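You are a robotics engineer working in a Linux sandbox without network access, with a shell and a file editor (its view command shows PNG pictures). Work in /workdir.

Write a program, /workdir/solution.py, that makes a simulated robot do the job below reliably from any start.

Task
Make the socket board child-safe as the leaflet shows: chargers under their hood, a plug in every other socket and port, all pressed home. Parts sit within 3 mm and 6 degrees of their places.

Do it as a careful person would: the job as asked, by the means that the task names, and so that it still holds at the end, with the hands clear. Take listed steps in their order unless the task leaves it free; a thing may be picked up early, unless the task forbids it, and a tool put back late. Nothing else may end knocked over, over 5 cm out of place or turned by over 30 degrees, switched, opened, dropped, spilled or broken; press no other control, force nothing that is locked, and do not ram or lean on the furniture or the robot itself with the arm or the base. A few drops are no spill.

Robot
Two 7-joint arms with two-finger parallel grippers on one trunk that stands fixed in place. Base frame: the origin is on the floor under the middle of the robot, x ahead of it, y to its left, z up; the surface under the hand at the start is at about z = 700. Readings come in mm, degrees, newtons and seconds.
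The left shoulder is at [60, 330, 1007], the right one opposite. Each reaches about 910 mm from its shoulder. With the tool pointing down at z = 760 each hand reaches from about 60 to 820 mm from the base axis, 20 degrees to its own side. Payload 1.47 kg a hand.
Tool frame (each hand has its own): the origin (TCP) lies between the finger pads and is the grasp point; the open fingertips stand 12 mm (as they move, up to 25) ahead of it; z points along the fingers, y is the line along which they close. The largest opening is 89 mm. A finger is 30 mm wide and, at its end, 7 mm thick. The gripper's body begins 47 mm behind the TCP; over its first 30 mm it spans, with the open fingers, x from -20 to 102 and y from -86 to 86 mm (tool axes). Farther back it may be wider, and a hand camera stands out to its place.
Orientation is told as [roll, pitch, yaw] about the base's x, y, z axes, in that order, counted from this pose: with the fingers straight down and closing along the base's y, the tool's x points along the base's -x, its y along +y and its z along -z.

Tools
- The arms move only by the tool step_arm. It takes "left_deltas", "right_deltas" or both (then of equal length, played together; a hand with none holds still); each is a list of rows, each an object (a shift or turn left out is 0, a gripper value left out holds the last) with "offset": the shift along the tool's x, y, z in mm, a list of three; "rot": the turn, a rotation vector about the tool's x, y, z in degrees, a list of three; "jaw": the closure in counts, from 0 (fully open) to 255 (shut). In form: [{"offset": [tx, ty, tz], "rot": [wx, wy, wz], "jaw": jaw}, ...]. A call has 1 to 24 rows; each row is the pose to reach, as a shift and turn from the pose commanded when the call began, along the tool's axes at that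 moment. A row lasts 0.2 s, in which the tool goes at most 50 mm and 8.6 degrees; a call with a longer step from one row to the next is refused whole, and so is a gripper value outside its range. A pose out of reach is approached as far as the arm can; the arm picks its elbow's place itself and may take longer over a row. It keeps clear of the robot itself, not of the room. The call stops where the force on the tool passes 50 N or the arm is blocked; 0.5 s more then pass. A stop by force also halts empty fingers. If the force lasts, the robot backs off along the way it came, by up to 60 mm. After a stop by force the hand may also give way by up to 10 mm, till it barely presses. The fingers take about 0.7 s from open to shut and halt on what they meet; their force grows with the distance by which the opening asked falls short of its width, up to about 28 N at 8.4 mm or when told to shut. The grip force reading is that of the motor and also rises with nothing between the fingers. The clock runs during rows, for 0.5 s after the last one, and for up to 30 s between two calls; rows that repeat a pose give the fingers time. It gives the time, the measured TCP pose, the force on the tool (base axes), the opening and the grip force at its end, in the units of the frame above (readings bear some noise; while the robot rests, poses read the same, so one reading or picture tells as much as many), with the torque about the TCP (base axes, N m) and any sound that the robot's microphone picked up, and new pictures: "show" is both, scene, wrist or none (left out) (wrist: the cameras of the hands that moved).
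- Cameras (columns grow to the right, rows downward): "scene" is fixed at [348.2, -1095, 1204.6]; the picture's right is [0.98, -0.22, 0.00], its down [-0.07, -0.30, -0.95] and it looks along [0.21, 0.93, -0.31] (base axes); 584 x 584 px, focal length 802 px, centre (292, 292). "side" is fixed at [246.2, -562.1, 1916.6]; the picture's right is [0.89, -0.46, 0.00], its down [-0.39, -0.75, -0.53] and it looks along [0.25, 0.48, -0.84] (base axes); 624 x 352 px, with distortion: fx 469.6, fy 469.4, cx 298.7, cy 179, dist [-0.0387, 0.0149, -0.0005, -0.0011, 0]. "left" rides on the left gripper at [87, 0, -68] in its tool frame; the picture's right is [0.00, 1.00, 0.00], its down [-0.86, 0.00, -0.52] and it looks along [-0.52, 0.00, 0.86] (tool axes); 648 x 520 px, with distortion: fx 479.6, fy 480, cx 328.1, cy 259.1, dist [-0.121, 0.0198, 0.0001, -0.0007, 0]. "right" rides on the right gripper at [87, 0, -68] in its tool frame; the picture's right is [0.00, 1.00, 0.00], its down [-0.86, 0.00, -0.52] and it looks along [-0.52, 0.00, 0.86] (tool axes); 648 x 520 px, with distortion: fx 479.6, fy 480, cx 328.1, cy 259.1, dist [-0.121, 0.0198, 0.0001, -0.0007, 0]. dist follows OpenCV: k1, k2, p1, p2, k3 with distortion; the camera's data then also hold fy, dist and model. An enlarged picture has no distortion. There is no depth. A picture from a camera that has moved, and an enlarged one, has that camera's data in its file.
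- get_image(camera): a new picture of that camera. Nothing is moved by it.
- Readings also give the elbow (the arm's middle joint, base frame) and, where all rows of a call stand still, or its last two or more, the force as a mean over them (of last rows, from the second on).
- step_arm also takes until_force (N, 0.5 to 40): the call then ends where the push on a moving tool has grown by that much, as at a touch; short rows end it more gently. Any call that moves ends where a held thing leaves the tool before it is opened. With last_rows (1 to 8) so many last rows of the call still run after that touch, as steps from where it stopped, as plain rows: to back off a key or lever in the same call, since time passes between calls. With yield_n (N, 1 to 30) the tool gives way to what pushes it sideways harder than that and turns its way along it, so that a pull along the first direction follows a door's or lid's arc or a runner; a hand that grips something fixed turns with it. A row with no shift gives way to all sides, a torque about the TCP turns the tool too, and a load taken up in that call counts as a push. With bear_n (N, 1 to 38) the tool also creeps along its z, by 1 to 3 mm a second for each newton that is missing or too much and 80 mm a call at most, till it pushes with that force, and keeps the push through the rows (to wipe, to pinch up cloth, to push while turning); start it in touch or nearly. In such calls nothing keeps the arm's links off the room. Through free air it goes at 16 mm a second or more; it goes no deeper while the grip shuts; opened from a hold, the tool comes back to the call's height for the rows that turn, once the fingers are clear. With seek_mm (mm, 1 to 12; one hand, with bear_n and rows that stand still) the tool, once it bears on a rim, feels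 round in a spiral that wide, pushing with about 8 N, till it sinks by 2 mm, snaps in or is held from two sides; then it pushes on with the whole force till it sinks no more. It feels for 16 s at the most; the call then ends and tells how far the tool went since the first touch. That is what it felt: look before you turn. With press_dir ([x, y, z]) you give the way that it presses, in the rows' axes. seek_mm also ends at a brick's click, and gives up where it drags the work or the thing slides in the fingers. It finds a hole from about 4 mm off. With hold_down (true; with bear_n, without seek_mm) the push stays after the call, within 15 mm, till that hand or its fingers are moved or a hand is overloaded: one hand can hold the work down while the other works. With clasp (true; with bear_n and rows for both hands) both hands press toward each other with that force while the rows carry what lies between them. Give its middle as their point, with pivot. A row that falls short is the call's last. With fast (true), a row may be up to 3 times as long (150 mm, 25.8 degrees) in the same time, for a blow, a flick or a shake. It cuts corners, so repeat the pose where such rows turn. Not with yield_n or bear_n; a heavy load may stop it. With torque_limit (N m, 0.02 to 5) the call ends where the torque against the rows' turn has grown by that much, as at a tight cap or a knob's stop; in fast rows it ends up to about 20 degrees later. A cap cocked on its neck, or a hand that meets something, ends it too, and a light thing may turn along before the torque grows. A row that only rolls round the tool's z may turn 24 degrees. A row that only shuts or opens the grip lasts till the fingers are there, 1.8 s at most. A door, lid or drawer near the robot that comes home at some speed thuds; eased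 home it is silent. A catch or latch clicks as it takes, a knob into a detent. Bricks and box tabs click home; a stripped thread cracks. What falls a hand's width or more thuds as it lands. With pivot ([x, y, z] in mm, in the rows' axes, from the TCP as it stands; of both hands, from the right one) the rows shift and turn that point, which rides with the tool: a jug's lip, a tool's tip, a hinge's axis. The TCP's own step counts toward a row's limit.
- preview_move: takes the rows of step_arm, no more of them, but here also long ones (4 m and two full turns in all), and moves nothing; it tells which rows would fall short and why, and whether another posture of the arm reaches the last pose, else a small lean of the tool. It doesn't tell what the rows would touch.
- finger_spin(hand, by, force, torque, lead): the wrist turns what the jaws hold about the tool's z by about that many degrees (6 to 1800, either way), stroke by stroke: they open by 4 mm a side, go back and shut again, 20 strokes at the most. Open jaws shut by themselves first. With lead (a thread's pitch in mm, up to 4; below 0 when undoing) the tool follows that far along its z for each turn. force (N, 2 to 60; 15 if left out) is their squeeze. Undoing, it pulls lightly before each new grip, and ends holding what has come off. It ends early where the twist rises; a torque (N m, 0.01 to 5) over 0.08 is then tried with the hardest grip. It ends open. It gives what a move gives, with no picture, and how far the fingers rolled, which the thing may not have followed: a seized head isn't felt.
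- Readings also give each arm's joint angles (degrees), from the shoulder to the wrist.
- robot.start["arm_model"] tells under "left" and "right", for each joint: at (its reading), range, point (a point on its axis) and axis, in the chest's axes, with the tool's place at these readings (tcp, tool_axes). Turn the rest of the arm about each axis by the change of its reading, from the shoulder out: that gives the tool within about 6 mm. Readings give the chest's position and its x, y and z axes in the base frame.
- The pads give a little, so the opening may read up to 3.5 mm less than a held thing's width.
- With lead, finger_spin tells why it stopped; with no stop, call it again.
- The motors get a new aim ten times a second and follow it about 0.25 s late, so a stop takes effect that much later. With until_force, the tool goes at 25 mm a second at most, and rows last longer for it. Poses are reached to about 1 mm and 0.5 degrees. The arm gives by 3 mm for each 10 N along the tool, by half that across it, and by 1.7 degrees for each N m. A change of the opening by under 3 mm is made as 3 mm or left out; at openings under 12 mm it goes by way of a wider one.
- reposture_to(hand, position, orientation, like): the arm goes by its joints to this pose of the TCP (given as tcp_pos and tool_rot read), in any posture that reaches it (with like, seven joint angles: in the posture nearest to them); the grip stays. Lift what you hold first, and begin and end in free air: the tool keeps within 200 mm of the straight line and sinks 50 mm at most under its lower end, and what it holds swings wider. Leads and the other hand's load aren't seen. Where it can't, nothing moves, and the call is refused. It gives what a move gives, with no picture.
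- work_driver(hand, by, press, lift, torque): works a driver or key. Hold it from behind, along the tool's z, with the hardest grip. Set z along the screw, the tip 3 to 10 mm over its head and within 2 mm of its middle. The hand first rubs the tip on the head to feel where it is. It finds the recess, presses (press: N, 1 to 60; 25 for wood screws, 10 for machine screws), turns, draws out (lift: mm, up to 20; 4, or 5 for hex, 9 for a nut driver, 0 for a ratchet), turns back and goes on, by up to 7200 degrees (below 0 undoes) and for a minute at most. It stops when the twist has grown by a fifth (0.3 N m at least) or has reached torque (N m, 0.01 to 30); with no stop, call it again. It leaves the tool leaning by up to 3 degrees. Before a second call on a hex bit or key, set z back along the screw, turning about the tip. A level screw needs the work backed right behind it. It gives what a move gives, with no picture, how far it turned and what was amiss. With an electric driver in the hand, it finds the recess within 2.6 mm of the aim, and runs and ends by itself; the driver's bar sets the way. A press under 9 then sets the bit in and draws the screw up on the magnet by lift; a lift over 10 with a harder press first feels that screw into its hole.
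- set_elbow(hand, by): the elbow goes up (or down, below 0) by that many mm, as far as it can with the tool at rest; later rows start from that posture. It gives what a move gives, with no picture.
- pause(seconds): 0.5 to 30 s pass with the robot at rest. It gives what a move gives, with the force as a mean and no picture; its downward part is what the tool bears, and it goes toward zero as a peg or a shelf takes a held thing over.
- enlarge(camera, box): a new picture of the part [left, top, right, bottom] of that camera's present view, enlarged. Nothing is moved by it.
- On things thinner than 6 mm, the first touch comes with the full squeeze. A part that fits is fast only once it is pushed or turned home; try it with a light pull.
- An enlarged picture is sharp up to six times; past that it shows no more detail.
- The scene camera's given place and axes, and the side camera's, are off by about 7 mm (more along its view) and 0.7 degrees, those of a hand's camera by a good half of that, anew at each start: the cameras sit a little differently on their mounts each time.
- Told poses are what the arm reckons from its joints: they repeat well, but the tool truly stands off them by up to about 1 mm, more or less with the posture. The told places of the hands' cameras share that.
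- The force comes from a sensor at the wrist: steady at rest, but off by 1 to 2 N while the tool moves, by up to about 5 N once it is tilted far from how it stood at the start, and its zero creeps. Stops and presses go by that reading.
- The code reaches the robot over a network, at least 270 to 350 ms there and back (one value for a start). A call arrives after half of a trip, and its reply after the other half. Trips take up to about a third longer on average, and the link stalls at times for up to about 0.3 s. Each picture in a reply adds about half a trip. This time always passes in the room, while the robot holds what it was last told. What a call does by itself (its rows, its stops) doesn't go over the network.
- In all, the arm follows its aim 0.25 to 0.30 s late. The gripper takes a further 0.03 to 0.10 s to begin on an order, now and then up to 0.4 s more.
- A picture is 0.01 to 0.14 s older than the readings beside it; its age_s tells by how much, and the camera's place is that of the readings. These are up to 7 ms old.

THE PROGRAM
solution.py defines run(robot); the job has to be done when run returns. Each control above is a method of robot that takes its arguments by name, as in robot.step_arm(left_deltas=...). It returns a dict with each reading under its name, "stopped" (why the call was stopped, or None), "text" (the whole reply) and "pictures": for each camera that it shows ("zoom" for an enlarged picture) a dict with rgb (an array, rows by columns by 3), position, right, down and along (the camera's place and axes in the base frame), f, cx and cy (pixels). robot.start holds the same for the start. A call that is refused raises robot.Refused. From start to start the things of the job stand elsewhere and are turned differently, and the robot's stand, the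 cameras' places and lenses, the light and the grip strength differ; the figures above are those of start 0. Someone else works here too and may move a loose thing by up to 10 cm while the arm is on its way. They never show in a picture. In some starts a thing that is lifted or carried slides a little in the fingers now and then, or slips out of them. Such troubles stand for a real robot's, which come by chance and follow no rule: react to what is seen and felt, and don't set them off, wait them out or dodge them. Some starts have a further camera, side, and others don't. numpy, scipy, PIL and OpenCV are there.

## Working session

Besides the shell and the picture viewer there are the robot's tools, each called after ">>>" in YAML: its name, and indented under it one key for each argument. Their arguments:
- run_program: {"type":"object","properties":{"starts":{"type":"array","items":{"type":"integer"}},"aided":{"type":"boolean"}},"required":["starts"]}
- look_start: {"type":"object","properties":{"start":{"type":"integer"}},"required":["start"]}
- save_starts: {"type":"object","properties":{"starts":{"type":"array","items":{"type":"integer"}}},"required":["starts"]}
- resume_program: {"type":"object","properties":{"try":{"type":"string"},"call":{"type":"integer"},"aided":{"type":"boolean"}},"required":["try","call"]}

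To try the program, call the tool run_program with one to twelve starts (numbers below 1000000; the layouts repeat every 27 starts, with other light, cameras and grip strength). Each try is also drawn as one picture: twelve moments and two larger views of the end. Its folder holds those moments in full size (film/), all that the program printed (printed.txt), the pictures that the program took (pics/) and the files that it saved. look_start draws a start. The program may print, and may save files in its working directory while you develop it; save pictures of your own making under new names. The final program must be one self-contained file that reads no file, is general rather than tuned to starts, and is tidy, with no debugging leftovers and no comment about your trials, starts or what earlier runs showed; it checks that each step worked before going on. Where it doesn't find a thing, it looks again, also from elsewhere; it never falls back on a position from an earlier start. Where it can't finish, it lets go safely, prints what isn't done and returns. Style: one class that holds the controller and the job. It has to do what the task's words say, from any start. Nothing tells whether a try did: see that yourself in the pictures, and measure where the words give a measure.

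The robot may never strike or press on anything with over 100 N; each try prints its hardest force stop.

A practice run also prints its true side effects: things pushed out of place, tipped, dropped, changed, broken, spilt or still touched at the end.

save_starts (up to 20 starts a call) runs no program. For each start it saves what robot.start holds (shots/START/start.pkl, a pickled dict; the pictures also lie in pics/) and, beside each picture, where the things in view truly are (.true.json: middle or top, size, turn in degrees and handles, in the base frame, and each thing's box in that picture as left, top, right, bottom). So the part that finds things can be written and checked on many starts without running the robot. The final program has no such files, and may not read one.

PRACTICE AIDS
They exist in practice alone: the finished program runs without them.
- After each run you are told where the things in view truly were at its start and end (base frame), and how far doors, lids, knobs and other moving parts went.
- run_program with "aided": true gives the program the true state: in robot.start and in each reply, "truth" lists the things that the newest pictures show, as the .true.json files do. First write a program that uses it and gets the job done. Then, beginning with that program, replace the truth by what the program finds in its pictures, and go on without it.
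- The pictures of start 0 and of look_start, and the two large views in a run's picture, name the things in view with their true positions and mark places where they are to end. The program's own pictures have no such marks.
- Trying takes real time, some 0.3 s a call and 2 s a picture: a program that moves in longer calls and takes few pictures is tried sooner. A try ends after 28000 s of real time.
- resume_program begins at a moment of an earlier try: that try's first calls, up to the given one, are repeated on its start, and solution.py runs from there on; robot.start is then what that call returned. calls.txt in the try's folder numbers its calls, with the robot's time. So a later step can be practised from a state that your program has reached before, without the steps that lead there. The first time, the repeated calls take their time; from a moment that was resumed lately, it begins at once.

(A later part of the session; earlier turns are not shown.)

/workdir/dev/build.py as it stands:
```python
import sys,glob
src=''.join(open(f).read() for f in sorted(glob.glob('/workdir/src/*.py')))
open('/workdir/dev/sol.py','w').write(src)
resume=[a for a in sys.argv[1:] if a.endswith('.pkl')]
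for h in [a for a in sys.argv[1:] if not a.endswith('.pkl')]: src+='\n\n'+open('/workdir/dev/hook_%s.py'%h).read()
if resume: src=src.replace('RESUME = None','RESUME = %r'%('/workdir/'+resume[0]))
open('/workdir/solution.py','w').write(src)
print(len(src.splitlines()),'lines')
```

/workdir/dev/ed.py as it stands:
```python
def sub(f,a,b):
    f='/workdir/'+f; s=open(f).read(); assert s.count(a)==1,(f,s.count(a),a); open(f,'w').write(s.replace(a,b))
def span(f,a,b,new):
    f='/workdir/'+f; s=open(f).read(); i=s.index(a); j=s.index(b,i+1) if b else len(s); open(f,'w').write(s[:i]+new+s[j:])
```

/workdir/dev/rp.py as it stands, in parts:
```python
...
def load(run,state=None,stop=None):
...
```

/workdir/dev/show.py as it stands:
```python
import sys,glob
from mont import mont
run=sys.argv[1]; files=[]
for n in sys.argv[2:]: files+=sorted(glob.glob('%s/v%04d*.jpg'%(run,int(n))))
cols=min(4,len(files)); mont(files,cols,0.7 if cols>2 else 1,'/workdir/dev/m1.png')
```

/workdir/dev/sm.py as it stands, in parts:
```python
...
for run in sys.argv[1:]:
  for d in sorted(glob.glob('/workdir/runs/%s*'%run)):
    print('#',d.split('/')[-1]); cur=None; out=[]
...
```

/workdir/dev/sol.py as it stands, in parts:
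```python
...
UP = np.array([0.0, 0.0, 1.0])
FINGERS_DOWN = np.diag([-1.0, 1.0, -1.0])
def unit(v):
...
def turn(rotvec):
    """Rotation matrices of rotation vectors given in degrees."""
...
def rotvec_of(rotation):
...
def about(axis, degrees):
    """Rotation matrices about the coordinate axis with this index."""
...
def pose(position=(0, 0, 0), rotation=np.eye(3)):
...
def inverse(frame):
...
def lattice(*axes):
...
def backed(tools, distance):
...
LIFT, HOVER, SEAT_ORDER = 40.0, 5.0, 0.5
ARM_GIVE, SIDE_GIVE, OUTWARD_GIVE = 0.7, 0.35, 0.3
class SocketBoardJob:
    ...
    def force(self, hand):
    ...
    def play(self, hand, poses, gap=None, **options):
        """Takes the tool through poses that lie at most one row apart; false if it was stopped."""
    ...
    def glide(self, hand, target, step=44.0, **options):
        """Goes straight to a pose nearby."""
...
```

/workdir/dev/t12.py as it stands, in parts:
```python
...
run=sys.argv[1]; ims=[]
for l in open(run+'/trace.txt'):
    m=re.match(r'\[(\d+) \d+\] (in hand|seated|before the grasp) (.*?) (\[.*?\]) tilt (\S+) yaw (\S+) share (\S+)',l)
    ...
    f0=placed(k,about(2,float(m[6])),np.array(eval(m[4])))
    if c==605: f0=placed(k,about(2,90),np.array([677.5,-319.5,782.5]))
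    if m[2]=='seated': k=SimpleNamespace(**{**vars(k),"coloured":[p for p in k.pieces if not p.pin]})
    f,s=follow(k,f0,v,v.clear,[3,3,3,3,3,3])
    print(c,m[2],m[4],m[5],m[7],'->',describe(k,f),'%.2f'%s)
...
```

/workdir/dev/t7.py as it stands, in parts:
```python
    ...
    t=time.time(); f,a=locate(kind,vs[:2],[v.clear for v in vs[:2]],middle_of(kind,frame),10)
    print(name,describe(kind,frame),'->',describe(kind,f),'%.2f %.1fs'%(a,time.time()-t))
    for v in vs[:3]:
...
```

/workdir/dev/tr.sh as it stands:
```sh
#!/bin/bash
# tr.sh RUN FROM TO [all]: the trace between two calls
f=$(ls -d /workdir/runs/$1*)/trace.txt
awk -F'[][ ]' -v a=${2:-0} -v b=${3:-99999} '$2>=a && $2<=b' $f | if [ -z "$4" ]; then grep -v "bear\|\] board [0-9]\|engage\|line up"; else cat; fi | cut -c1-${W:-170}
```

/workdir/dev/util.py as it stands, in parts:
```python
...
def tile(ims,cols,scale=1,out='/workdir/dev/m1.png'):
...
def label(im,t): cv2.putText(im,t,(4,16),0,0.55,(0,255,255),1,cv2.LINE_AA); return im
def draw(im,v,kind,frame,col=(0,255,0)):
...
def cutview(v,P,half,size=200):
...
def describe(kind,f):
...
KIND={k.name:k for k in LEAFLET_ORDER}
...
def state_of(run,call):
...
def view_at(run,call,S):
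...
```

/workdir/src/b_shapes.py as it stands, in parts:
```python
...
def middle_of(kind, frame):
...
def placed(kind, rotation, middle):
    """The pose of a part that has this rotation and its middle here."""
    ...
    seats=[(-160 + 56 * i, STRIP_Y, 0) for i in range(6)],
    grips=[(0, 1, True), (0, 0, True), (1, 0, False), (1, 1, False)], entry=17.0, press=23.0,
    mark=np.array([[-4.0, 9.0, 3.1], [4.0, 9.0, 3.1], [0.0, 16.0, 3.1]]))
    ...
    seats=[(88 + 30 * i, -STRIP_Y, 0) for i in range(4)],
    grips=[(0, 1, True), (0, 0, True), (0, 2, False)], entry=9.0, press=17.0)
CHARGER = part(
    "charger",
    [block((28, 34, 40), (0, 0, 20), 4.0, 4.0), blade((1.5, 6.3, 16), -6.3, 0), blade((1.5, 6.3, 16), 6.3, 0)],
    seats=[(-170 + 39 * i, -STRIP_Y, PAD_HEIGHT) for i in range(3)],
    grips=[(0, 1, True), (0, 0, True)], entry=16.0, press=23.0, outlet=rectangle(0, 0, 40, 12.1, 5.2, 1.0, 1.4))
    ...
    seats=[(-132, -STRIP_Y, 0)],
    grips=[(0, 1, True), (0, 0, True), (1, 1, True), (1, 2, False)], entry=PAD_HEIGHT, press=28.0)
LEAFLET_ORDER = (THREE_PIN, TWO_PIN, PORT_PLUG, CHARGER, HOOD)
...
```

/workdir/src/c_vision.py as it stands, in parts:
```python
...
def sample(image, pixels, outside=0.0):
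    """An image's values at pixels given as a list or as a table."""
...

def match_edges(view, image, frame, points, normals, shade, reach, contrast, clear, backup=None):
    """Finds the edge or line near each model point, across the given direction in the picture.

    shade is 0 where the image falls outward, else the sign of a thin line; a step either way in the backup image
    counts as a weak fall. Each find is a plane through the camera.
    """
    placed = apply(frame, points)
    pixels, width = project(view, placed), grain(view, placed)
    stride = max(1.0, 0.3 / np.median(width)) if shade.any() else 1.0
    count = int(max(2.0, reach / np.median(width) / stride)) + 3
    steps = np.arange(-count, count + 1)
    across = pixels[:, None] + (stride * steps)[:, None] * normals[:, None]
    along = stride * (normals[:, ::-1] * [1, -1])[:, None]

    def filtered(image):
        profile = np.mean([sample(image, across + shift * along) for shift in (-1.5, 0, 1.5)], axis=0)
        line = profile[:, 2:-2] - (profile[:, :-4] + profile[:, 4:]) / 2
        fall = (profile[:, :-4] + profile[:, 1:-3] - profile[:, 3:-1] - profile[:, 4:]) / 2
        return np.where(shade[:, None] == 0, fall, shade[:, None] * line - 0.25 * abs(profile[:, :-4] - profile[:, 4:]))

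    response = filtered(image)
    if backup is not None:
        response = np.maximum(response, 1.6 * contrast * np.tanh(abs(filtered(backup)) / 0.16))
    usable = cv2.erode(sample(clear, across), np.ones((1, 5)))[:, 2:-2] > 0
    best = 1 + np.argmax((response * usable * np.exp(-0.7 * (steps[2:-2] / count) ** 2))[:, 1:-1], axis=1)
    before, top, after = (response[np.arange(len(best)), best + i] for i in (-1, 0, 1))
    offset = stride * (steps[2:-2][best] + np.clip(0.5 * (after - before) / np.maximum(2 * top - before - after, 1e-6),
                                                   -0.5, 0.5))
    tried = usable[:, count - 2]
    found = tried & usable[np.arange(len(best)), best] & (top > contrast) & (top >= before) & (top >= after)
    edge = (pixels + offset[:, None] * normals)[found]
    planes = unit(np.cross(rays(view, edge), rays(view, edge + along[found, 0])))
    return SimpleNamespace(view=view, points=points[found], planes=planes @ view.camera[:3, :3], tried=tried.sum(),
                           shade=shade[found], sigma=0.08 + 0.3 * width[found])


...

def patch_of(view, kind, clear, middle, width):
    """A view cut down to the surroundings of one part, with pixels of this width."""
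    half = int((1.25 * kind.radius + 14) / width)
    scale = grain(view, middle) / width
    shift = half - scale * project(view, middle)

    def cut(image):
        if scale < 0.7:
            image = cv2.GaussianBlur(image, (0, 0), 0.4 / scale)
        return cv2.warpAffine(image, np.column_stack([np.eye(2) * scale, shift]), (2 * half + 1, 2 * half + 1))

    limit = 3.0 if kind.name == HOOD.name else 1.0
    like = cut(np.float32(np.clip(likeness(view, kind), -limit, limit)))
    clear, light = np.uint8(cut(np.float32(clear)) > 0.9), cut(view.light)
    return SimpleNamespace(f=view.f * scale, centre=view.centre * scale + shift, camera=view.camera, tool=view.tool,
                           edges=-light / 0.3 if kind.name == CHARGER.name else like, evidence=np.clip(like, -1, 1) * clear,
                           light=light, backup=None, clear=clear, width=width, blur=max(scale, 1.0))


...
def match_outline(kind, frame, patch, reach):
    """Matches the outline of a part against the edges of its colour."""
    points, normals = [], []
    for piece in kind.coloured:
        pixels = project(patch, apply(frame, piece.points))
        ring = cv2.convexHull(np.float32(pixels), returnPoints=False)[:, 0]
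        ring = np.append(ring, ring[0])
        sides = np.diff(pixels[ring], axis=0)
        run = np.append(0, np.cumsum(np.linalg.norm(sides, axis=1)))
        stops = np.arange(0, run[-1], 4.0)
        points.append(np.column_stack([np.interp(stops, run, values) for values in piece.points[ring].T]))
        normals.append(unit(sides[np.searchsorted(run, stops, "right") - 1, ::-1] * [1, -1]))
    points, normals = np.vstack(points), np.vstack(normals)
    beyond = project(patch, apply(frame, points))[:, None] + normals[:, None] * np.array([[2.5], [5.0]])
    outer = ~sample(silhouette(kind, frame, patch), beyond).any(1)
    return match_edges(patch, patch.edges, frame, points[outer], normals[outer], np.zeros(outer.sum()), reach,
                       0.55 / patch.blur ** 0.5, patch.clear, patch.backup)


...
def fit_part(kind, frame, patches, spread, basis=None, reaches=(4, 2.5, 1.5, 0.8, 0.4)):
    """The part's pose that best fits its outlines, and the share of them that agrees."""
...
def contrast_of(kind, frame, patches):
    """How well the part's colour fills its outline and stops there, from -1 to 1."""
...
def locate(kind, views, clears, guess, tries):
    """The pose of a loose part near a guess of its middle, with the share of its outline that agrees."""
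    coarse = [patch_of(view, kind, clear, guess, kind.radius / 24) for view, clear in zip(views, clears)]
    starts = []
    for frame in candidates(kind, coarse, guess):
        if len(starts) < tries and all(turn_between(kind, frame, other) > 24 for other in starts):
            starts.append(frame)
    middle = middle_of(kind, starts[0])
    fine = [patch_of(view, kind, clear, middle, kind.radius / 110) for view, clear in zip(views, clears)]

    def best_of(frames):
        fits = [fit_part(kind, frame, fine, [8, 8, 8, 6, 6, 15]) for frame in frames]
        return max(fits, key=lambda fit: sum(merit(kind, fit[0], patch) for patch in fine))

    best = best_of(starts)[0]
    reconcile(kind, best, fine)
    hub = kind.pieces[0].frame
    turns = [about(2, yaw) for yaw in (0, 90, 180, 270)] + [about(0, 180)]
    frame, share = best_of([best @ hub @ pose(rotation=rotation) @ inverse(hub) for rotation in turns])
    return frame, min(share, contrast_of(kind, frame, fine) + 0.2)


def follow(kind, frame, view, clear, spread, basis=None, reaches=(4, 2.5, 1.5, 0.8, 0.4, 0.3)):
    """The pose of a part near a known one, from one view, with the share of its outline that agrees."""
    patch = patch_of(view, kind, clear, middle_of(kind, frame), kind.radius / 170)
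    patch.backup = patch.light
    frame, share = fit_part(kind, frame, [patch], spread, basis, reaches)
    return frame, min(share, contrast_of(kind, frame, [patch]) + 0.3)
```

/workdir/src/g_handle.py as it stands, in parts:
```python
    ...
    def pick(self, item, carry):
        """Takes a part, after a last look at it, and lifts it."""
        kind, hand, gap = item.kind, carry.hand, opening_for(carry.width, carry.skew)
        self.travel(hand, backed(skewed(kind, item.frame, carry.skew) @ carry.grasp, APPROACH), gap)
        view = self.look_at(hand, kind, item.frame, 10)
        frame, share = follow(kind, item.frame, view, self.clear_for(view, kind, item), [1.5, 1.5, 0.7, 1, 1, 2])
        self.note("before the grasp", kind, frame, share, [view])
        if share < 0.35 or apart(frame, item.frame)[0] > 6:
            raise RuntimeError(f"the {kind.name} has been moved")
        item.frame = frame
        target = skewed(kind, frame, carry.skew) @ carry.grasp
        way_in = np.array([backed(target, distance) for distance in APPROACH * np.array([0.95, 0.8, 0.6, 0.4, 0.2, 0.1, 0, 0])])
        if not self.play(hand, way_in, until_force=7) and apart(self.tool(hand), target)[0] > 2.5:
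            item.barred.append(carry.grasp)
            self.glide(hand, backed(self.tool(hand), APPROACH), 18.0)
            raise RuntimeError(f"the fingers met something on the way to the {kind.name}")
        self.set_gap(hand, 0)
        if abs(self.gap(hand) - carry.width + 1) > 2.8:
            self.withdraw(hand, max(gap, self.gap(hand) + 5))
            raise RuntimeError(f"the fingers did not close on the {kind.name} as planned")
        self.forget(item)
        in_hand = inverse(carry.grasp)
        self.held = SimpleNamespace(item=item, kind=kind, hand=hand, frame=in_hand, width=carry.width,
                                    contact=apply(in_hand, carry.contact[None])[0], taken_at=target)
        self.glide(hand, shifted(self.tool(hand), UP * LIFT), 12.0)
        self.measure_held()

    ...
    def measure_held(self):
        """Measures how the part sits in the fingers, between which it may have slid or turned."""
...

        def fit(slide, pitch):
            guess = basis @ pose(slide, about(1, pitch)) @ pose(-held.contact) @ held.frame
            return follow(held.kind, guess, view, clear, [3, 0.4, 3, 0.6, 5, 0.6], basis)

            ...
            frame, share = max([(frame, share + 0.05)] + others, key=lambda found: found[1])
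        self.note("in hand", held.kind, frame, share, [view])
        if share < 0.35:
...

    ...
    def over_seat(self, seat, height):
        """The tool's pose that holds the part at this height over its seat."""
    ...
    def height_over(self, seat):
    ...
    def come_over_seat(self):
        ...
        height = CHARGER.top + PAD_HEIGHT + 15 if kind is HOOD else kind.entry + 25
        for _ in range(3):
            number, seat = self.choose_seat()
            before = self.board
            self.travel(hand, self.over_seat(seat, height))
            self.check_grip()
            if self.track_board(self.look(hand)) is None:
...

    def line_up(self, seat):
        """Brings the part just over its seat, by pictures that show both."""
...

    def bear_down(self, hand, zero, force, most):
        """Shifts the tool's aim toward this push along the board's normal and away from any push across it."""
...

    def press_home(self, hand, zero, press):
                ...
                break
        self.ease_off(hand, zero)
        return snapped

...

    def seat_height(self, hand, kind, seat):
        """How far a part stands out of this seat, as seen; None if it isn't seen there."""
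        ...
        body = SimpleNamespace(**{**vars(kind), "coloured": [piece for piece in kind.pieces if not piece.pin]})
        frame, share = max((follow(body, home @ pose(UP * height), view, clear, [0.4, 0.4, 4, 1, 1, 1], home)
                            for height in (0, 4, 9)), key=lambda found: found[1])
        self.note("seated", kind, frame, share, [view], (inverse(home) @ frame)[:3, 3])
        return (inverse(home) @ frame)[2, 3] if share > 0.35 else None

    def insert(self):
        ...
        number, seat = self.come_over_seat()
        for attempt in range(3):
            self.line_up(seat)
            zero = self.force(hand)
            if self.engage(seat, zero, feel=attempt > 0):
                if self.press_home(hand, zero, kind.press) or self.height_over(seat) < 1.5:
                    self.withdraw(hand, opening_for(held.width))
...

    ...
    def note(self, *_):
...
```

```bash
cd /workdir/dev && python - <<'E'
from util import *
L=logs.load('../runs/017_start11'); S=state_of('../runs/017_start11',100)
def tool(r,h): return pose(r[h+'_tcp_pos'],Rotation.from_euler('xyz',r[h+'_tool_rot'],degrees=True).as_matrix()@FINGERS_DOWN)
prev=L[0][2]; E=np.zeros(3)
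for c,(name,kw,rep) in enumerate(L):
    if name=='step_arm' and (176<c<204 or 372<c<395 or 340<c<352):
        h='left' if 'left_deltas' in kw else 'right'; r=kw[h+'_deltas'][-1]
        T0=tool(prev,h); want=T0@pose(r['offset'],turn(r['rot'])); T=tool(rep,h)
        print(c,len(kw[h+'_deltas']),'move',(want-T0)[:3,3].round(1),'err',(T-want)[:3,3].round(1),rotvec_of(T[:3,:3]@want[:3,:3].T).round(1),'F',np.round(rep[h+'_wrist_force'],1),'S' if rep['stopped'] else '',[k for k in kw if 'deltas' not in k])
    if isinstance(rep,dict) and 'left_tcp_pos' in rep: prev=rep
E
```

```text
177 17 move [ 28.    1.2 -43.7] err [-0.3  0.9 -1.1] [ 0.2  0.2 -0.1] F [0.  0.3 0.1]  []
179 17 move [ 25.5  -2.  -33.8] err [-0.2 -0.1  0.2] [-0.3 -0.1 -0. ] F [ 0.2 -0.2  0.1]  []
181 8 move [  0.3  -0.1 -36. ] err [-0.  -0.1  0.1] [ 0.1 -0.1 -0.2] F [ 0.1 -0.2  0.3]  ['until_force']
182 1 move [ 0.  0. -0.] err [0.  0.  0.2] [0. 0. 0.] F [ 0.1 -0.1  0.4]  []
183 4 move [ 0. -0. 40.] err [0.4 0.1 0.3] [ 0.1 -0.1  0. ] F [ 0.1  0.2 -0.3]  []
186 18 move [-229.  -496.5   24. ] err [ 1.8 -1.3  1. ] [-0.1  0.1  0.3] F [ 0.2  0.2 -0.1]  []
189 5 move [ -0.7   1.8 -20.5] err [-0.2  0.5 -0.7] [-0.   0.   0.2] F [0.3 0.1 0.1]  ['until_force']
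192 8 move [ 0.4 -0.9 -8.4] err [ 1.5 -1.2  4.4] [-0.1 -0.  -0.4] F [-0.5  0.6  5.7]  ['until_force']
193 4 move [-0.9  0.8 -3. ] err [ 0.8 -0.7  3. ] [-0.1 -0.1 -0. ] F [-0.5  0.8  9.2]  []
194 4 move [-0.4  0.4 -0.6] err [ 0.3 -0.3  0.6] [-0.2 -0.1 -0. ] F [ 0.7 -0.5  8.7]  []
195 4 move [-0.  0. -1.] err [ 0. -0.  1.] [0.1 0.  0. ] F [ 0.1  0.2 11.2]  []
196 4 move [ 1.4 -1.5  7.1] err [-1.3  1.3 -7.1] [0.2 0.2 0. ] F [ 0.6 -0.6  2.7]  []
197 4 move [-1.5  1.1 13.1] err [-0.3  0.5 -1.2] [-0.   0.1  0.1] F [ 0.3  0.3 -0.1]  []
199 2 move [ 0.4 -0.5 -6.7] err [-0.6  0.1 -0.6] [-0.   0.3  0.2] F [0.1 0.2 0. ]  ['until_force']
202 4 move [ 0.5  0.2 -4.6] err [0.1 0.3 0.3] [ 0.3 -0.1 -0.3] F [ 0.3  0.2 -0.1]  ['until_force']
203 1 move [0. 0. 0.] err [  1.3   0.5 -11.9] [0.4 0.1 0.1] F [ 0.5  0.2 -0.1] S ['bear_n', 'seek_mm', 'press_dir']
343 12 move [115.7 -83.9  39. ] err [ 0.1  1.  -0.1] [-0.1 -0.1  0.2] F [ 0.4  1.5 -1.5]  []
345 12 move [  98.  -141.2    4.2] err [ 1.  -0.4 -0.1] [ 0.2 -0.   0.1] F [ 0.4  1.3 -0.8]  []
348 4 move [ -3.3  -0.5 -16.3] err [-1.  -0.7 -0.2] [-0.1  0.  -0.3] F [ 0.1  1.  -0.7]  ['until_force']
351 8 move [ 1.   1.  -9.3] err [1.9 0.  1. ] [ 0.  -0.2  0.2] F [ 3.4  1.3 -0.1]  ['until_force']
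373 1 move [0. 0. 0.] err [0.  0.  0.1] [0. 0. 0.] F [0.4 0.2 0.4]  []
374 4 move [ 0.  0. 40.] err [-0.9  0.  -0.4] [-0.   0.1  0. ] F [0.4 0.2 0.3]  []
377 14 move [122.4 230.3  22.2] err [ 1.1 -0.4 -0.1] [ 0.2 -0.  -0.2] F [0.2 0.3 0. ]  []
380 5 move [ -0.8   0.8 -20.1] err [ 0.6 -0.2  0.4] [-0.2 -0.2 -0.1] F [0.5 0.3 0.4]  ['until_force']
383 8 move [ -0.6   0.2 -10.1] err [1.  0.5 4. ] [ 0.2 -0.2  0.3] F [1.  0.2 4.7]  ['until_force']
384 4 move [-0.6 -0.4 -3. ] err [0.4 0.3 3. ] [ 0.1 -0.2  0. ] F [1.2 0.  8.7]  []
385 4 move [-0.1 -0.3 -1.2] err [0.2 0.3 1.2] [-0.   0.1 -0. ] F [-0.3  0.2 10.3]  []
386 4 move [-0.3 -0.  -0.1] err [0.4 0.  0.1] [0. 0. 0.] F [-0.4  0.1 10.3]  []
387 4 move [1.3 0.8 6.2] err [-1.3 -0.8 -6.2] [-0.   0.1  0. ] F [1.4 1.  3.2]  []
388 4 move [-1.1 -0.5 13.5] err [-1.  -0.3 -1.8] [-0.2  0.3 -0.2] F [0.5 0.2 0. ]  []
390 2 move [ 1.   0.3 -6.1] err [ 0.5 -0.7 -0.1] [-0.2  0.4  0.3] F [0.4 0.3 0.1]  ['until_force']
393 4 move [-0.4  0.8 -4.9] err [-0.1  0.7  0.3] [-0.2 -0.3 -0.2] F [0.5 0.2 0.8]  ['until_force']
394 1 move [0. 0. 0.] err [  1.    0.1 -10.9] [ 0.  -0.3  0. ] F [0.8 0.1 1.5] S ['bear_n', 'seek_mm', 'press_dir']
```

```bash
cd /workdir/dev && ./tr.sh 017 379 418 all | cut -c1-140; python - <<'E'
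from util import *
L=logs.load('../runs/017_start11')
for c in (380,383,386,393,394,395,396,397,398,399,400,401,402,403,404,405,406,407,408,409,410,411,412):
    r=L[c][2]
    if 'right_tcp_pos' in r: print(c,r['right_tcp_pos'],r['right_tool_rot'],r['right_wrist_force'],r.get('heard'))
E
python show.py ../runs/017_start11 59 62 286 605 608 612 616 632 638 642 646 665
```

```text
[379 661] in hand two-pin plug [673.6, -15.1, 805.2] tilt 1 yaw -173 share 0.99 moved [0.2, -0.0, 0.0] [0.1, 0.6, -0.0]
[381 664] board 0.98 126 [-0.0, -0.05, -0.21] [-0.02, 0.04, 0.02]
[382 664] in hand two-pin plug [672.8, -14.1, 785.5] tilt 0 yaw -173 share 0.99 moved [-0.0, 0.0, 0.0] [-0.0, 0.1, -0.0]
[382 664] board 1.00 24 [0.14, 0.08, 0.04] [-0.0, -0.0, 0.01]
[382 664] line up 1.1 0.4
[383 668] engage [-1.2, -0.5, -0.5] [0.5, -0.1, 4.3]
[384 670] bear 3.0 [0.7, -0.3, 8.3] None
[384 670] engage [-1.1, -0.5, -0.5] [0.7, -0.3, 8.3]
[385 671] bear 1.2 [-0.8, -0.1, 9.9] None
[385 671] engage [-1.2, -0.5, -0.5] [-0.8, -0.1, 9.9]
[386 673] bear 0.1 [-0.9, -0.2, 9.9] None
[387 675] bear -6.2 [0.9, 0.7, 2.8] None
[389 676] in hand two-pin plug [670.7, -14.7, 790.8] tilt 0 yaw -173 share 0.99 moved [-0.0, 0.0, 0.0] [-0.0, -0.1, 0.0]
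[391 679] board 0.99 128 [-0.1, -0.08, 0.0] [-0.03, -0.01, -0.02]
[392 679] in hand two-pin plug [672.2, -14.4, 784.5] tilt 0 yaw -172 share 1.00 moved [-0.0, -0.0, -0.0] [-0.0, -0.0, -0.0]
[392 679] board 1.00 25 [0.09, 0.03, 0.02] [-0.0, -0.0, 0.01]
[392 679] line up 0.9 0.5
[394 685] STOP stopped in row 1 (right hand): it sank and bears again, or is held from two sides; the commanded pose is now the measured one
[394 685] engage [-1.3, -0.5, -10.6] [0.4, -0.2, 1.4]
[395 687] bear 5.6 [-2.0, -1.0, 8.1] None
[396 689] bear 5.6 [-0.8, -0.7, 12.4] None
[397 690] bear 5.6 [-0.7, -0.3, 17.7] None
[398 692] bear 5.6 [0.2, -0.3, 23.4] None
[399 694] bear -12.0 [0.7, 0.1, 10.0] None
[400 695] bear -6.3 [2.1, 1.7, 2.9] None
[401 697] bear -1.3 [-0.5, -0.2, 3.9] None
[403 699] in hand two-pin plug [671.4, -14.5, 791.3] tilt 0 yaw -173 share 0.97 moved [-0.0, 0.0, 0.0] [-0.0, -0.0, 0.0]
[405 702] board 0.97 109 [0.91, 0.51, 0.25] [-0.04, 0.02, 0.06]
[406 702] in hand two-pin plug [672.2, -13.7, 784.7] tilt 1 yaw -172 share 0.94 moved [-0.0, -0.0, 0.0] [-0.0, 0.0, -0.0]
[406 702] board 0.96 23 [0.11, 0.1, 0.03] [-0.0, -0.0, 0.0]
[406 702] line up 1.5 0.4
[408 708] STOP stopped in row 1 (right hand): it sank and bears again, or is held from two sides; the commanded pose is now the measured one
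[408 708] engage [-1.4, -0.4, -10.9] [0.5, 0.2, 1.5]
[409 710] bear 5.6 [-2.1, -0.9, 8.1] None
[410 712] bear 5.6 [-0.9, -0.6, 12.4] None
[411 713] bear 5.6 [2.2, 1.7, 11.7] snap
[412 715] bear 5.6 [-0.8, -0.9, 19.0] None
[413 717] bear -12.0 [2.9, 1.8, 5.7] None
[414 718] bear -3.3 [1.3, 1.4, 2.5] None
[417 721] board 0.96 158 [0.01, -0.11, -0.18] [0.02, 0.01, 0.02]
[418 721] board 1.00 46 [0.06, 0.08, 0.03] [-0.0, -0.0, -0.0]
[418 721] seated two-pin plug [673.0, -14.0, 764.7] tilt 1 yaw -173 share 0.93 [-0.51, 0.17, 0.81]
[418 721] === deliver two-pin plug [ 605. -244.  744.]
380 [671.2, -15.6, 810.1] [0.4, 1.6, -173.0] [0.5, 0.3, 0.4] None
383 [671.6, -14.9, 804.0] [0.0, 1.5, -172.6] [1.0, 0.2, 4.7] None
386 [671.6, -15.0, 804.0] [-0.1, 1.6, -172.6] [-0.4, 0.1, 10.3] None
393 [670.5, -14.7, 804.9] [0.4, 1.7, -173.1] [0.5, 0.2, 0.8] None
394 [671.5, -14.6, 794.0] [0.4, 2.0, -173.1] [0.8, 0.1, 1.5] None
395 [671.4, -14.7, 794.0] [0.3, 2.1, -173.1] [-1.6, -0.7, 8.2] None
396 [671.1, -14.8, 793.5] [0.2, 2.5, -173.2] [-0.4, -0.4, 12.5] None
397 [671.0, -15.2, 792.9] [0.0, 2.8, -173.1] [-0.3, 0.0, 17.8] None
398 [670.8, -15.3, 792.7] [-0.1, 3.1, -173.1] [0.6, 0.0, 23.5] None
399 [671.2, -15.1, 792.6] [0.1, 2.5, -173.1] [1.1, 0.4, 10.1] None
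400 [671.3, -15.0, 792.6] [0.1, 2.3, -173.1] [2.5, 2.0, 3.0] None
401 [671.7, -14.9, 792.6] [0.4, 2.0, -173.1] [-0.1, 0.1, 4.0] None
402 [670.2, -15.7, 816.3] [0.4, 1.4, -173.1] [0.6, 0.5, 0.2] None
404 [670.7, -15.5, 809.6] [-0.3, 1.5, -172.6] [0.3, 0.2, 0.3] None
407 [669.8, -16.5, 804.9] [0.0, 1.1, -173.1] [0.6, 0.4, 0.3] None
408 [671.0, -15.7, 794.0] [-0.1, 1.4, -173.1] [0.8, 0.4, 1.8] None
409 [671.0, -15.8, 794.0] [-0.1, 1.5, -173.1] [-1.8, -0.7, 8.4] None
410 [670.6, -15.9, 793.5] [-0.3, 1.9, -173.2] [-0.6, -0.4, 12.7] None
411 [670.5, -16.2, 788.7] [-0.4, 2.3, -173.2] [2.5, 1.9, 12.0] snap
412 [670.5, -16.1, 788.7] [-0.3, 2.3, -173.2] [-0.5, -0.7, 19.3] None
```

View /workdir/dev/m1.png

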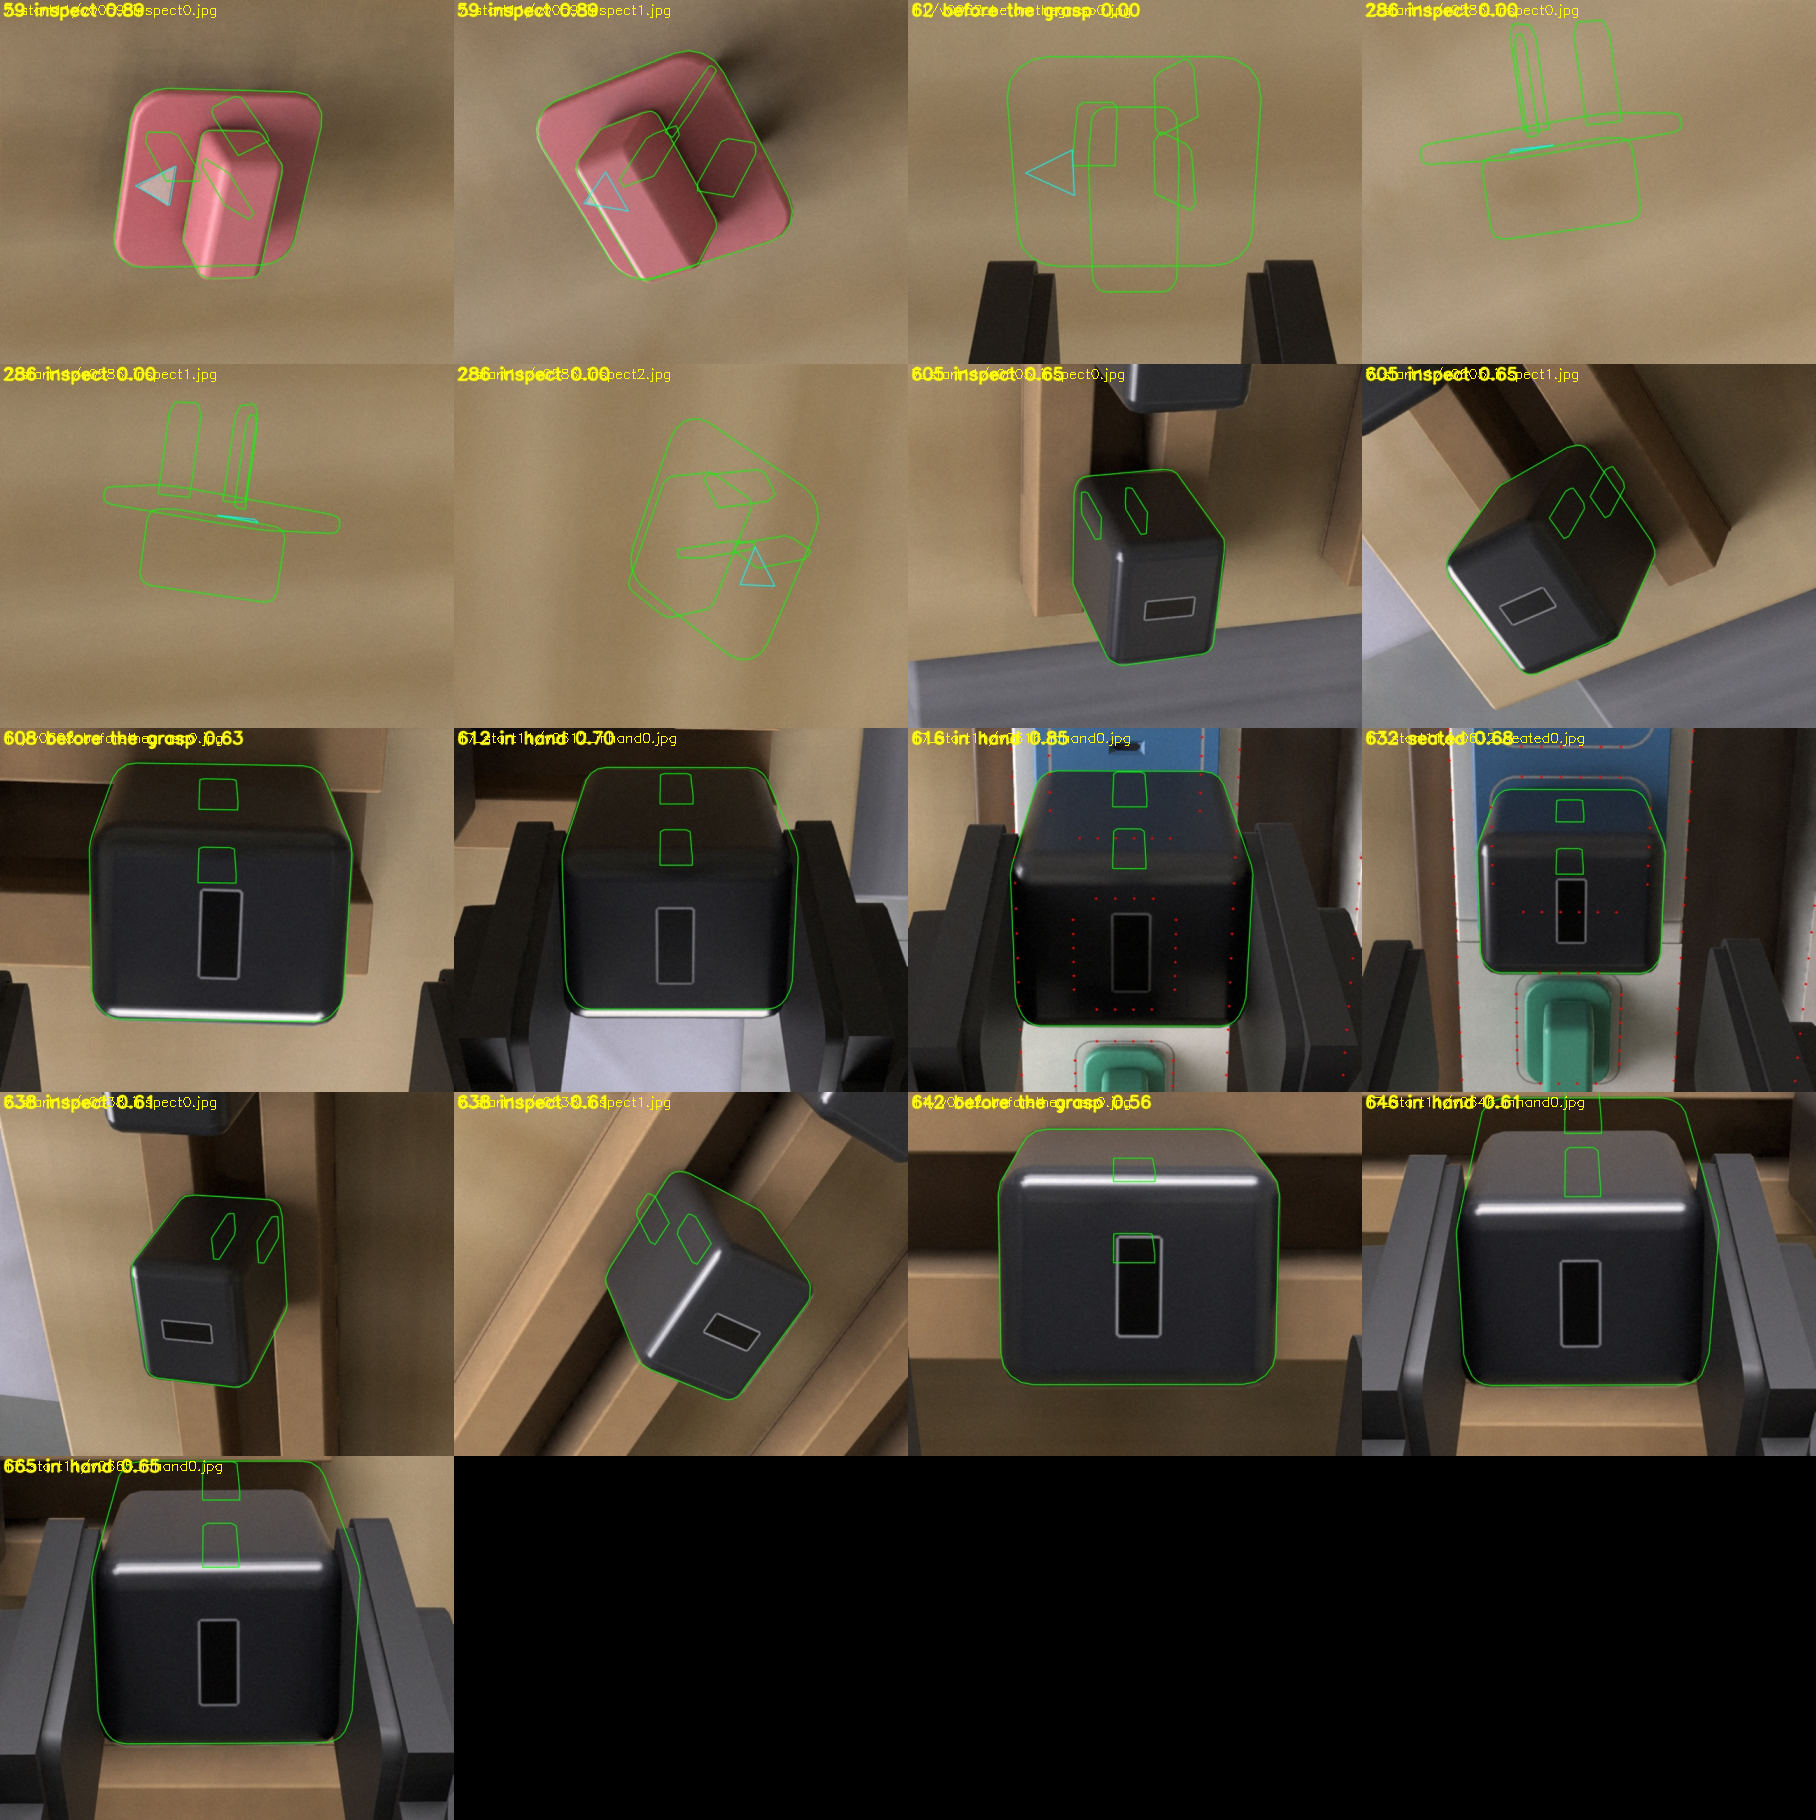

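```bash
cd /workdir/dev && python - <<'E'
from ed import *
span('src/c_vision.py','    response = filtered(image)','    edge = (pixels','''    response = filtered(image)
    if backups:
        step = np.linalg.norm([filtered(backup) for backup in backups], axis=0)
        response = np.maximum(response, 1.6 * contrast * np.tanh(step / 0.16))
    usable = cv2.erode(sample(clear, across), np.ones((1, 5)))[:, 2:-2] > 0
    peaks = usable & (response >= maximum_filter1d(response, 3, axis=1))
    strength = np.tanh(response / 1.2) if backups else response
    best = 1 + np.argmax((strength * peaks * np.exp(-0.7 * (steps[2:-2] / count) ** 2))[:, 1:-1], axis=1)
    before, top, after = (response[np.arange(len(best)), best + i] for i in (-1, 0, 1))
    offset = stride * (steps[2:-2][best] + np.clip(0.5 * (after - before) / np.maximum(2 * top - before - after, 1e-6),
                                                   -0.5, 0.5))
    tried = usable[:, count - 2]
    found = tried & peaks[np.arange(len(best)), best] & (top > contrast)
''')
sub('src/c_vision.py','clear, backup=None):','clear, backups=()):')
sub('src/c_vision.py','a step either way in the backup image\n','a step either way in the backup images\n')
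sub('src/c_vision.py','patch.clear, patch.backup)','patch.clear, patch.backups)')
sub('src/c_vision.py','''    patch.backup = patch.light
''','')
sub('src/c_vision.py','middle_of(kind, frame), kind.radius / 170)','middle_of(kind, frame), kind.radius / 170, glare=True)')
sub('src/c_vision.py','''def patch_of(view, kind, clear, middle, width):
    """A view cut down to the surroundings of one part, with pixels of this width."""''','''def patch_of(view, kind, clear, middle, width, glare=False):
    """A view cut down to the surroundings of one part, with pixels of this width.

    With glare, any edge may stand for the outline where a glossy face does not show the part's colour.
    """''')
sub('src/c_vision.py','''light=light, backup=None, clear=clear, width=width, blur=max(scale, 1.0))''','''light=light, backups=(light, cut(view.blue - view.red)) if glare else (), clear=clear,
                           width=width, blur=max(scale, 1.0))''')
sub('src/c_vision.py','''    fine = [patch_of(view, kind, clear, middle, kind.radius / 110) for view, clear in zip(views, clears)]''',
'''    fine = [patch_of(view, kind, clear, middle, kind.radius / 110, kind is CHARGER) for view, clear in zip(views, clears)]''')
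span('src/c_vision.py','def follow(',None,'''def follow(kind, frames, view, clear, spread, basis=None):
    """The pose of a part near one of some known ones, from one view, with the share of its outline that agrees."""
    patch = patch_of(view, kind, clear, middle_of(kind, frames[0]), kind.radius / 170, glare=True)
    best = (frames[0], 0.0)
    for start, reaches in itertools.product(frames, ((1.5, 1.0, 0.6, 0.4, 0.3), (4, 2.5, 1.5, 0.8, 0.4, 0.3))):
        frame, share = fit_part(kind, start, [patch], spread, basis, reaches)
        share = min(share, contrast_of(kind, frame, [patch]) + 0.4)
        if share > best[1] + 0.03:
            best = frame, share
        if share > 0.8:
            break
    return best


''')
sub('src/g_handle.py','follow(kind, item.frame, view,','follow(kind, [item.frame], view,')
span('src/g_handle.py','''
        def fit(slide, pitch):''','        self.note("in hand"','''        guesses = [basis @ pose([x, 0, z], about(1, pitch)) @ pose(-held.contact) @ held.frame
                   for pitch, x, z in lattice([0, -12, 12, -24, 24], [0, -5, 5], [0, 5])]
        frame, share = follow(held.kind, guesses, view, clear, [3, 0.4, 3, 0.6, 5, 0.6], basis)
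''')
span('src/g_handle.py','        frame, share = max((follow(body','        self.note("seated"','''        frame, share = follow(body, home @ pose(np.outer([0, 4, 9], UP)), view, clear, [0.4, 0.4, 4, 1, 1, 1], home)
''')
span('src/g_handle.py','    def bear_down(','    def seat_height(','''    def unloaded(self, hand):
        """What a hand reads before it presses: the force and the tool's rotation."""
        return SimpleNamespace(hand=hand, force=self.force(hand), rotation=self.tool(hand)[:3, :3])

    def push(self, free):
        return (self.force(free.hand) - free.force) @ self.board[:3, 2]

    def bear_down(self, free, force, most):
        """Shifts the tool's aim toward this push along the board's normal, away from any push or lean across it."""
        hand, normal, tool = free.hand, self.board[:3, 2], self.tool(free.hand)
        step = np.clip(ARM_GIVE * (force - self.push(free)), -most, most)
        across = self.force(hand) - free.force - self.push(free) * normal
        outward = unit((tool[:3, 3] - self.arms[hand].shoulder) * [1, 1, 0])
        shift = SIDE_GIVE * across - step * (normal + OUTWARD_GIVE * outward)
        lean = np.clip(rotvec_of(free.rotation @ tool[:3, :3].T), -0.7, 0.7)
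        shares = np.array([[0.4], [0.8], [1.0], [1.0]])
        self.play(hand, pose(tool[:3, 3] + shares * shift, turn(shares * lean) @ tool[:3, :3]))
        self.note("bear", step, lean, self.force(hand) - free.force, self.reading.get("heard"))

    def press_home(self, free, press):
        """Presses ever harder till the part snaps home, then eases off; true if it was heard."""
        snapped = False
        for _ in range(12):
            self.bear_down(free, min(self.push(free) + 8, press + 3), 6.0)
            snapped = snapped or self.reading.get("heard") == "snap"
            if self.push(free) > (0.45 * press if snapped else press):
                break
        self.ease_off(free)
        return snapped

    def ease_off(self, free):
        for _ in range(5):
            self.bear_down(free, 1.0, 12.0)
            if self.push(free) < 4:
                return

    def engage(self, seat, free):
        """Lets the part find its way into the seat under a light push; true if it has gone in a little."""
        hand, entry = free.hand, self.held.kind.entry

        def entered():
            self.note("engage", (inverse(self.board @ seat) @ self.tool(hand) @ self.held.frame)[:3, 3] - UP * entry, self.force(hand) - free.force)
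            return self.height_over(seat) < entry - 3

        heights = (HOVER - 1, HOVER - 1, 2, 0, -1.5, -3, -4.5, -4.5)
        self.play(hand, np.array([self.over_seat(seat, entry + height) for height in heights]), until_force=9)
        if not entered():
            self.bear_down(free, 10.0, 3.0)
        if not entered():
            self.ease_off(free)
            down = self.tool(hand)[:3, :3].T @ -self.board[:3, 2]
            self.play(hand, self.tool(hand)[None], bear_n=10, seek_mm=4, press_dir=down.tolist())
        return entered()

''')
sub('src/g_handle.py','''        for attempt in range(3):
            self.line_up(seat)
            zero = self.force(hand)
            if self.engage(seat, zero, feel=attempt > 0):
                if self.press_home(hand, zero, kind.press) or''','''        for _ in range(3):
            self.line_up(seat)
            free = self.unloaded(hand)
            if self.engage(seat, free):
                if self.press_home(free, kind.press) or''')
sub('src/g_handle.py','self.ease_off(hand, zero)\n            self.glide','self.ease_off(free)\n            self.glide')
sub('src/g_handle.py','''        zero = self.force(hand)
        self.glide(hand, backed(target, -2), 3.0, until_force=5)
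        self.press_home(hand, zero, kind.press)''','''        free = self.unloaded(hand)
        self.glide(hand, backed(target, -2), 3.0, until_force=5)
        self.press_home(free, kind.press)''')
s=open('/workdir/src/b_shapes.py').read().replace('press=23.0','press=30.0').replace('press=17.0','press=24.0').replace('press=28.0','press=30.0'); open('/workdir/src/b_shapes.py','w').write(s)
sub('dev/t12.py','f,s=follow(k,f0,','f,s=follow(k,[f0],')
sub('dev/t12.py',"    if c==605: f0=placed(k,about(2,90),np.array([677.5,-319.5,782.5]))\n","    if c in(646,665): f0=placed(k,about(2,90),np.array([664,405,796.]))\n")
E
cd .. && python dev/build.py log trace && cd dev && python t12.py ../runs/017_start11 608 612 616 632 642 646 665 661 495 511 375 341; cat > t13.py <<'E'
# rerun locate on logged inspect views
from util import *
import re
run=glob.glob('/workdir/runs/'+sys.argv[1]+'*')[0]; ims=[]; L=logs.load(run)
for l in open(run+'/trace.txt'):
    m=re.match(r'\[(\d+) \d+\] inspect (.*?) (\[.*?\]) tilt (\S+) yaw (\S+) share (\S+)',l)
    if not m or (sys.argv[2:] and int(m[1]) not in map(int,sys.argv[2:])): continue
    c=int(m[1]); S=state_of(run,c); k=KIND[m[2]]; n=len(glob.glob(run+'/v%04d_inspect*'%c))
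    calls=[i for i in range(c+1) if L[i][0]=='enlarge'][-n:]; vs=[view_at(run,i,S) for i in calls]
    t=time.time(); f,s=locate(k,vs,[v.clear for v in vs],np.array(eval(m[3])),10)
    print(c,m[2],m[3],m[4],m[5],m[6],'->',describe(k,f),'%.2f %.1fs'%(s,time.time()-t))
    for v in vs:
        im,cv=cutview(v,middle_of(k,f),k.radius*1.25,300); draw(im,cv,k,f); ims.append(label(im,'%d %.2f'%(c,s)))
tile(ims,6,out='/workdir/dev/m2.png')
E
python t13.py 017 605 638 658 488 68 59
```

```text
1944 lines
341 in hand [609.2, 138.3, 774.2] 60 0.95 -> [608.9 138.5 775.5] tilt 1 yaw 1 0.14
375 in hand [548.5, -245.0, 783.0] 2 0.92 -> [ 548.5 -244.9  782.9] tilt 2 yaw 91 1.00
495 in hand [540.0, -320.7, 782.3] 5 0.59 -> [ 539.8 -320.7  782.1] tilt 2 yaw 88 1.00
511 seated [515.1, -33.5, 762.2] 0 0.71 -> [515.1 -32.9 761.3] tilt 2 yaw 8 0.95
608 before the grasp [536.2, 403.8, 755.7] 0 0.63 -> [536.1 404.3 754.8] tilt 2 yaw 90 0.91
612 in hand [534.7, 402.9, 794.4] 3 0.70 -> [535.3 403.6 793.2] tilt 2 yaw 91 0.90
616 in hand [721.3, -9.3, 825.2] 3 0.85 -> [721.3  -9.3 825.2] tilt 3 yaw -173 0.95
632 seated [721.8, -8.7, 784.7] 0 0.68 -> [722.1  -8.5 784.7] tilt 2 yaw -173 0.90
642 before the grasp [600.2, 404.6, 755.0] 1 0.56 -> [600.2 404.6 754.9] tilt 0 yaw 90 0.98
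646 in hand [600.5, 408.5, 799.5] 13 0.61 -> [664. 405. 796.] tilt 0 yaw 90 0.00
661 before the grasp [664.0, 404.6, 755.3] 1 0.58 -> [664.  404.4 754.8] tilt 1 yaw 90 0.98
665 in hand [664.1, 410.5, 802.1] 7 0.65 -> [663.4 405.3 795.6] tilt 0 yaw 91 0.97
59 three-pin plug [625.3, 144.8, 738.6] 1 -5 0.89 -> [625.3 144.8 738.6] tilt 1 yaw -5 0.93 1.2s
68 three-pin plug [672.6, 539.8, 713.5] 131 144 0.75 -> [672.6 539.7 713.5] tilt 131 yaw 144 0.78 1.2s
488 port plug [540.6, -319.7, 742.4] 5 89 0.78 -> [ 540.6 -319.7  742.4] tilt 5 yaw 89 0.88 0.8s
605 charger [536.2, 405.0, 756.3] 1 92 0.65 -> [536.3 405.  756.3] tilt 0 yaw 91 0.78 0.8s
638 charger [599.4, 404.3, 755.2] 1 90 0.61 -> [599.4 404.3 755.3] tilt 1 yaw 90 0.82 0.8s
658 charger [663.8, 404.9, 755.8] 1 90 0.59 -> [663.8 404.8 755.7] tilt 1 yaw 90 0.83 0.8s
```

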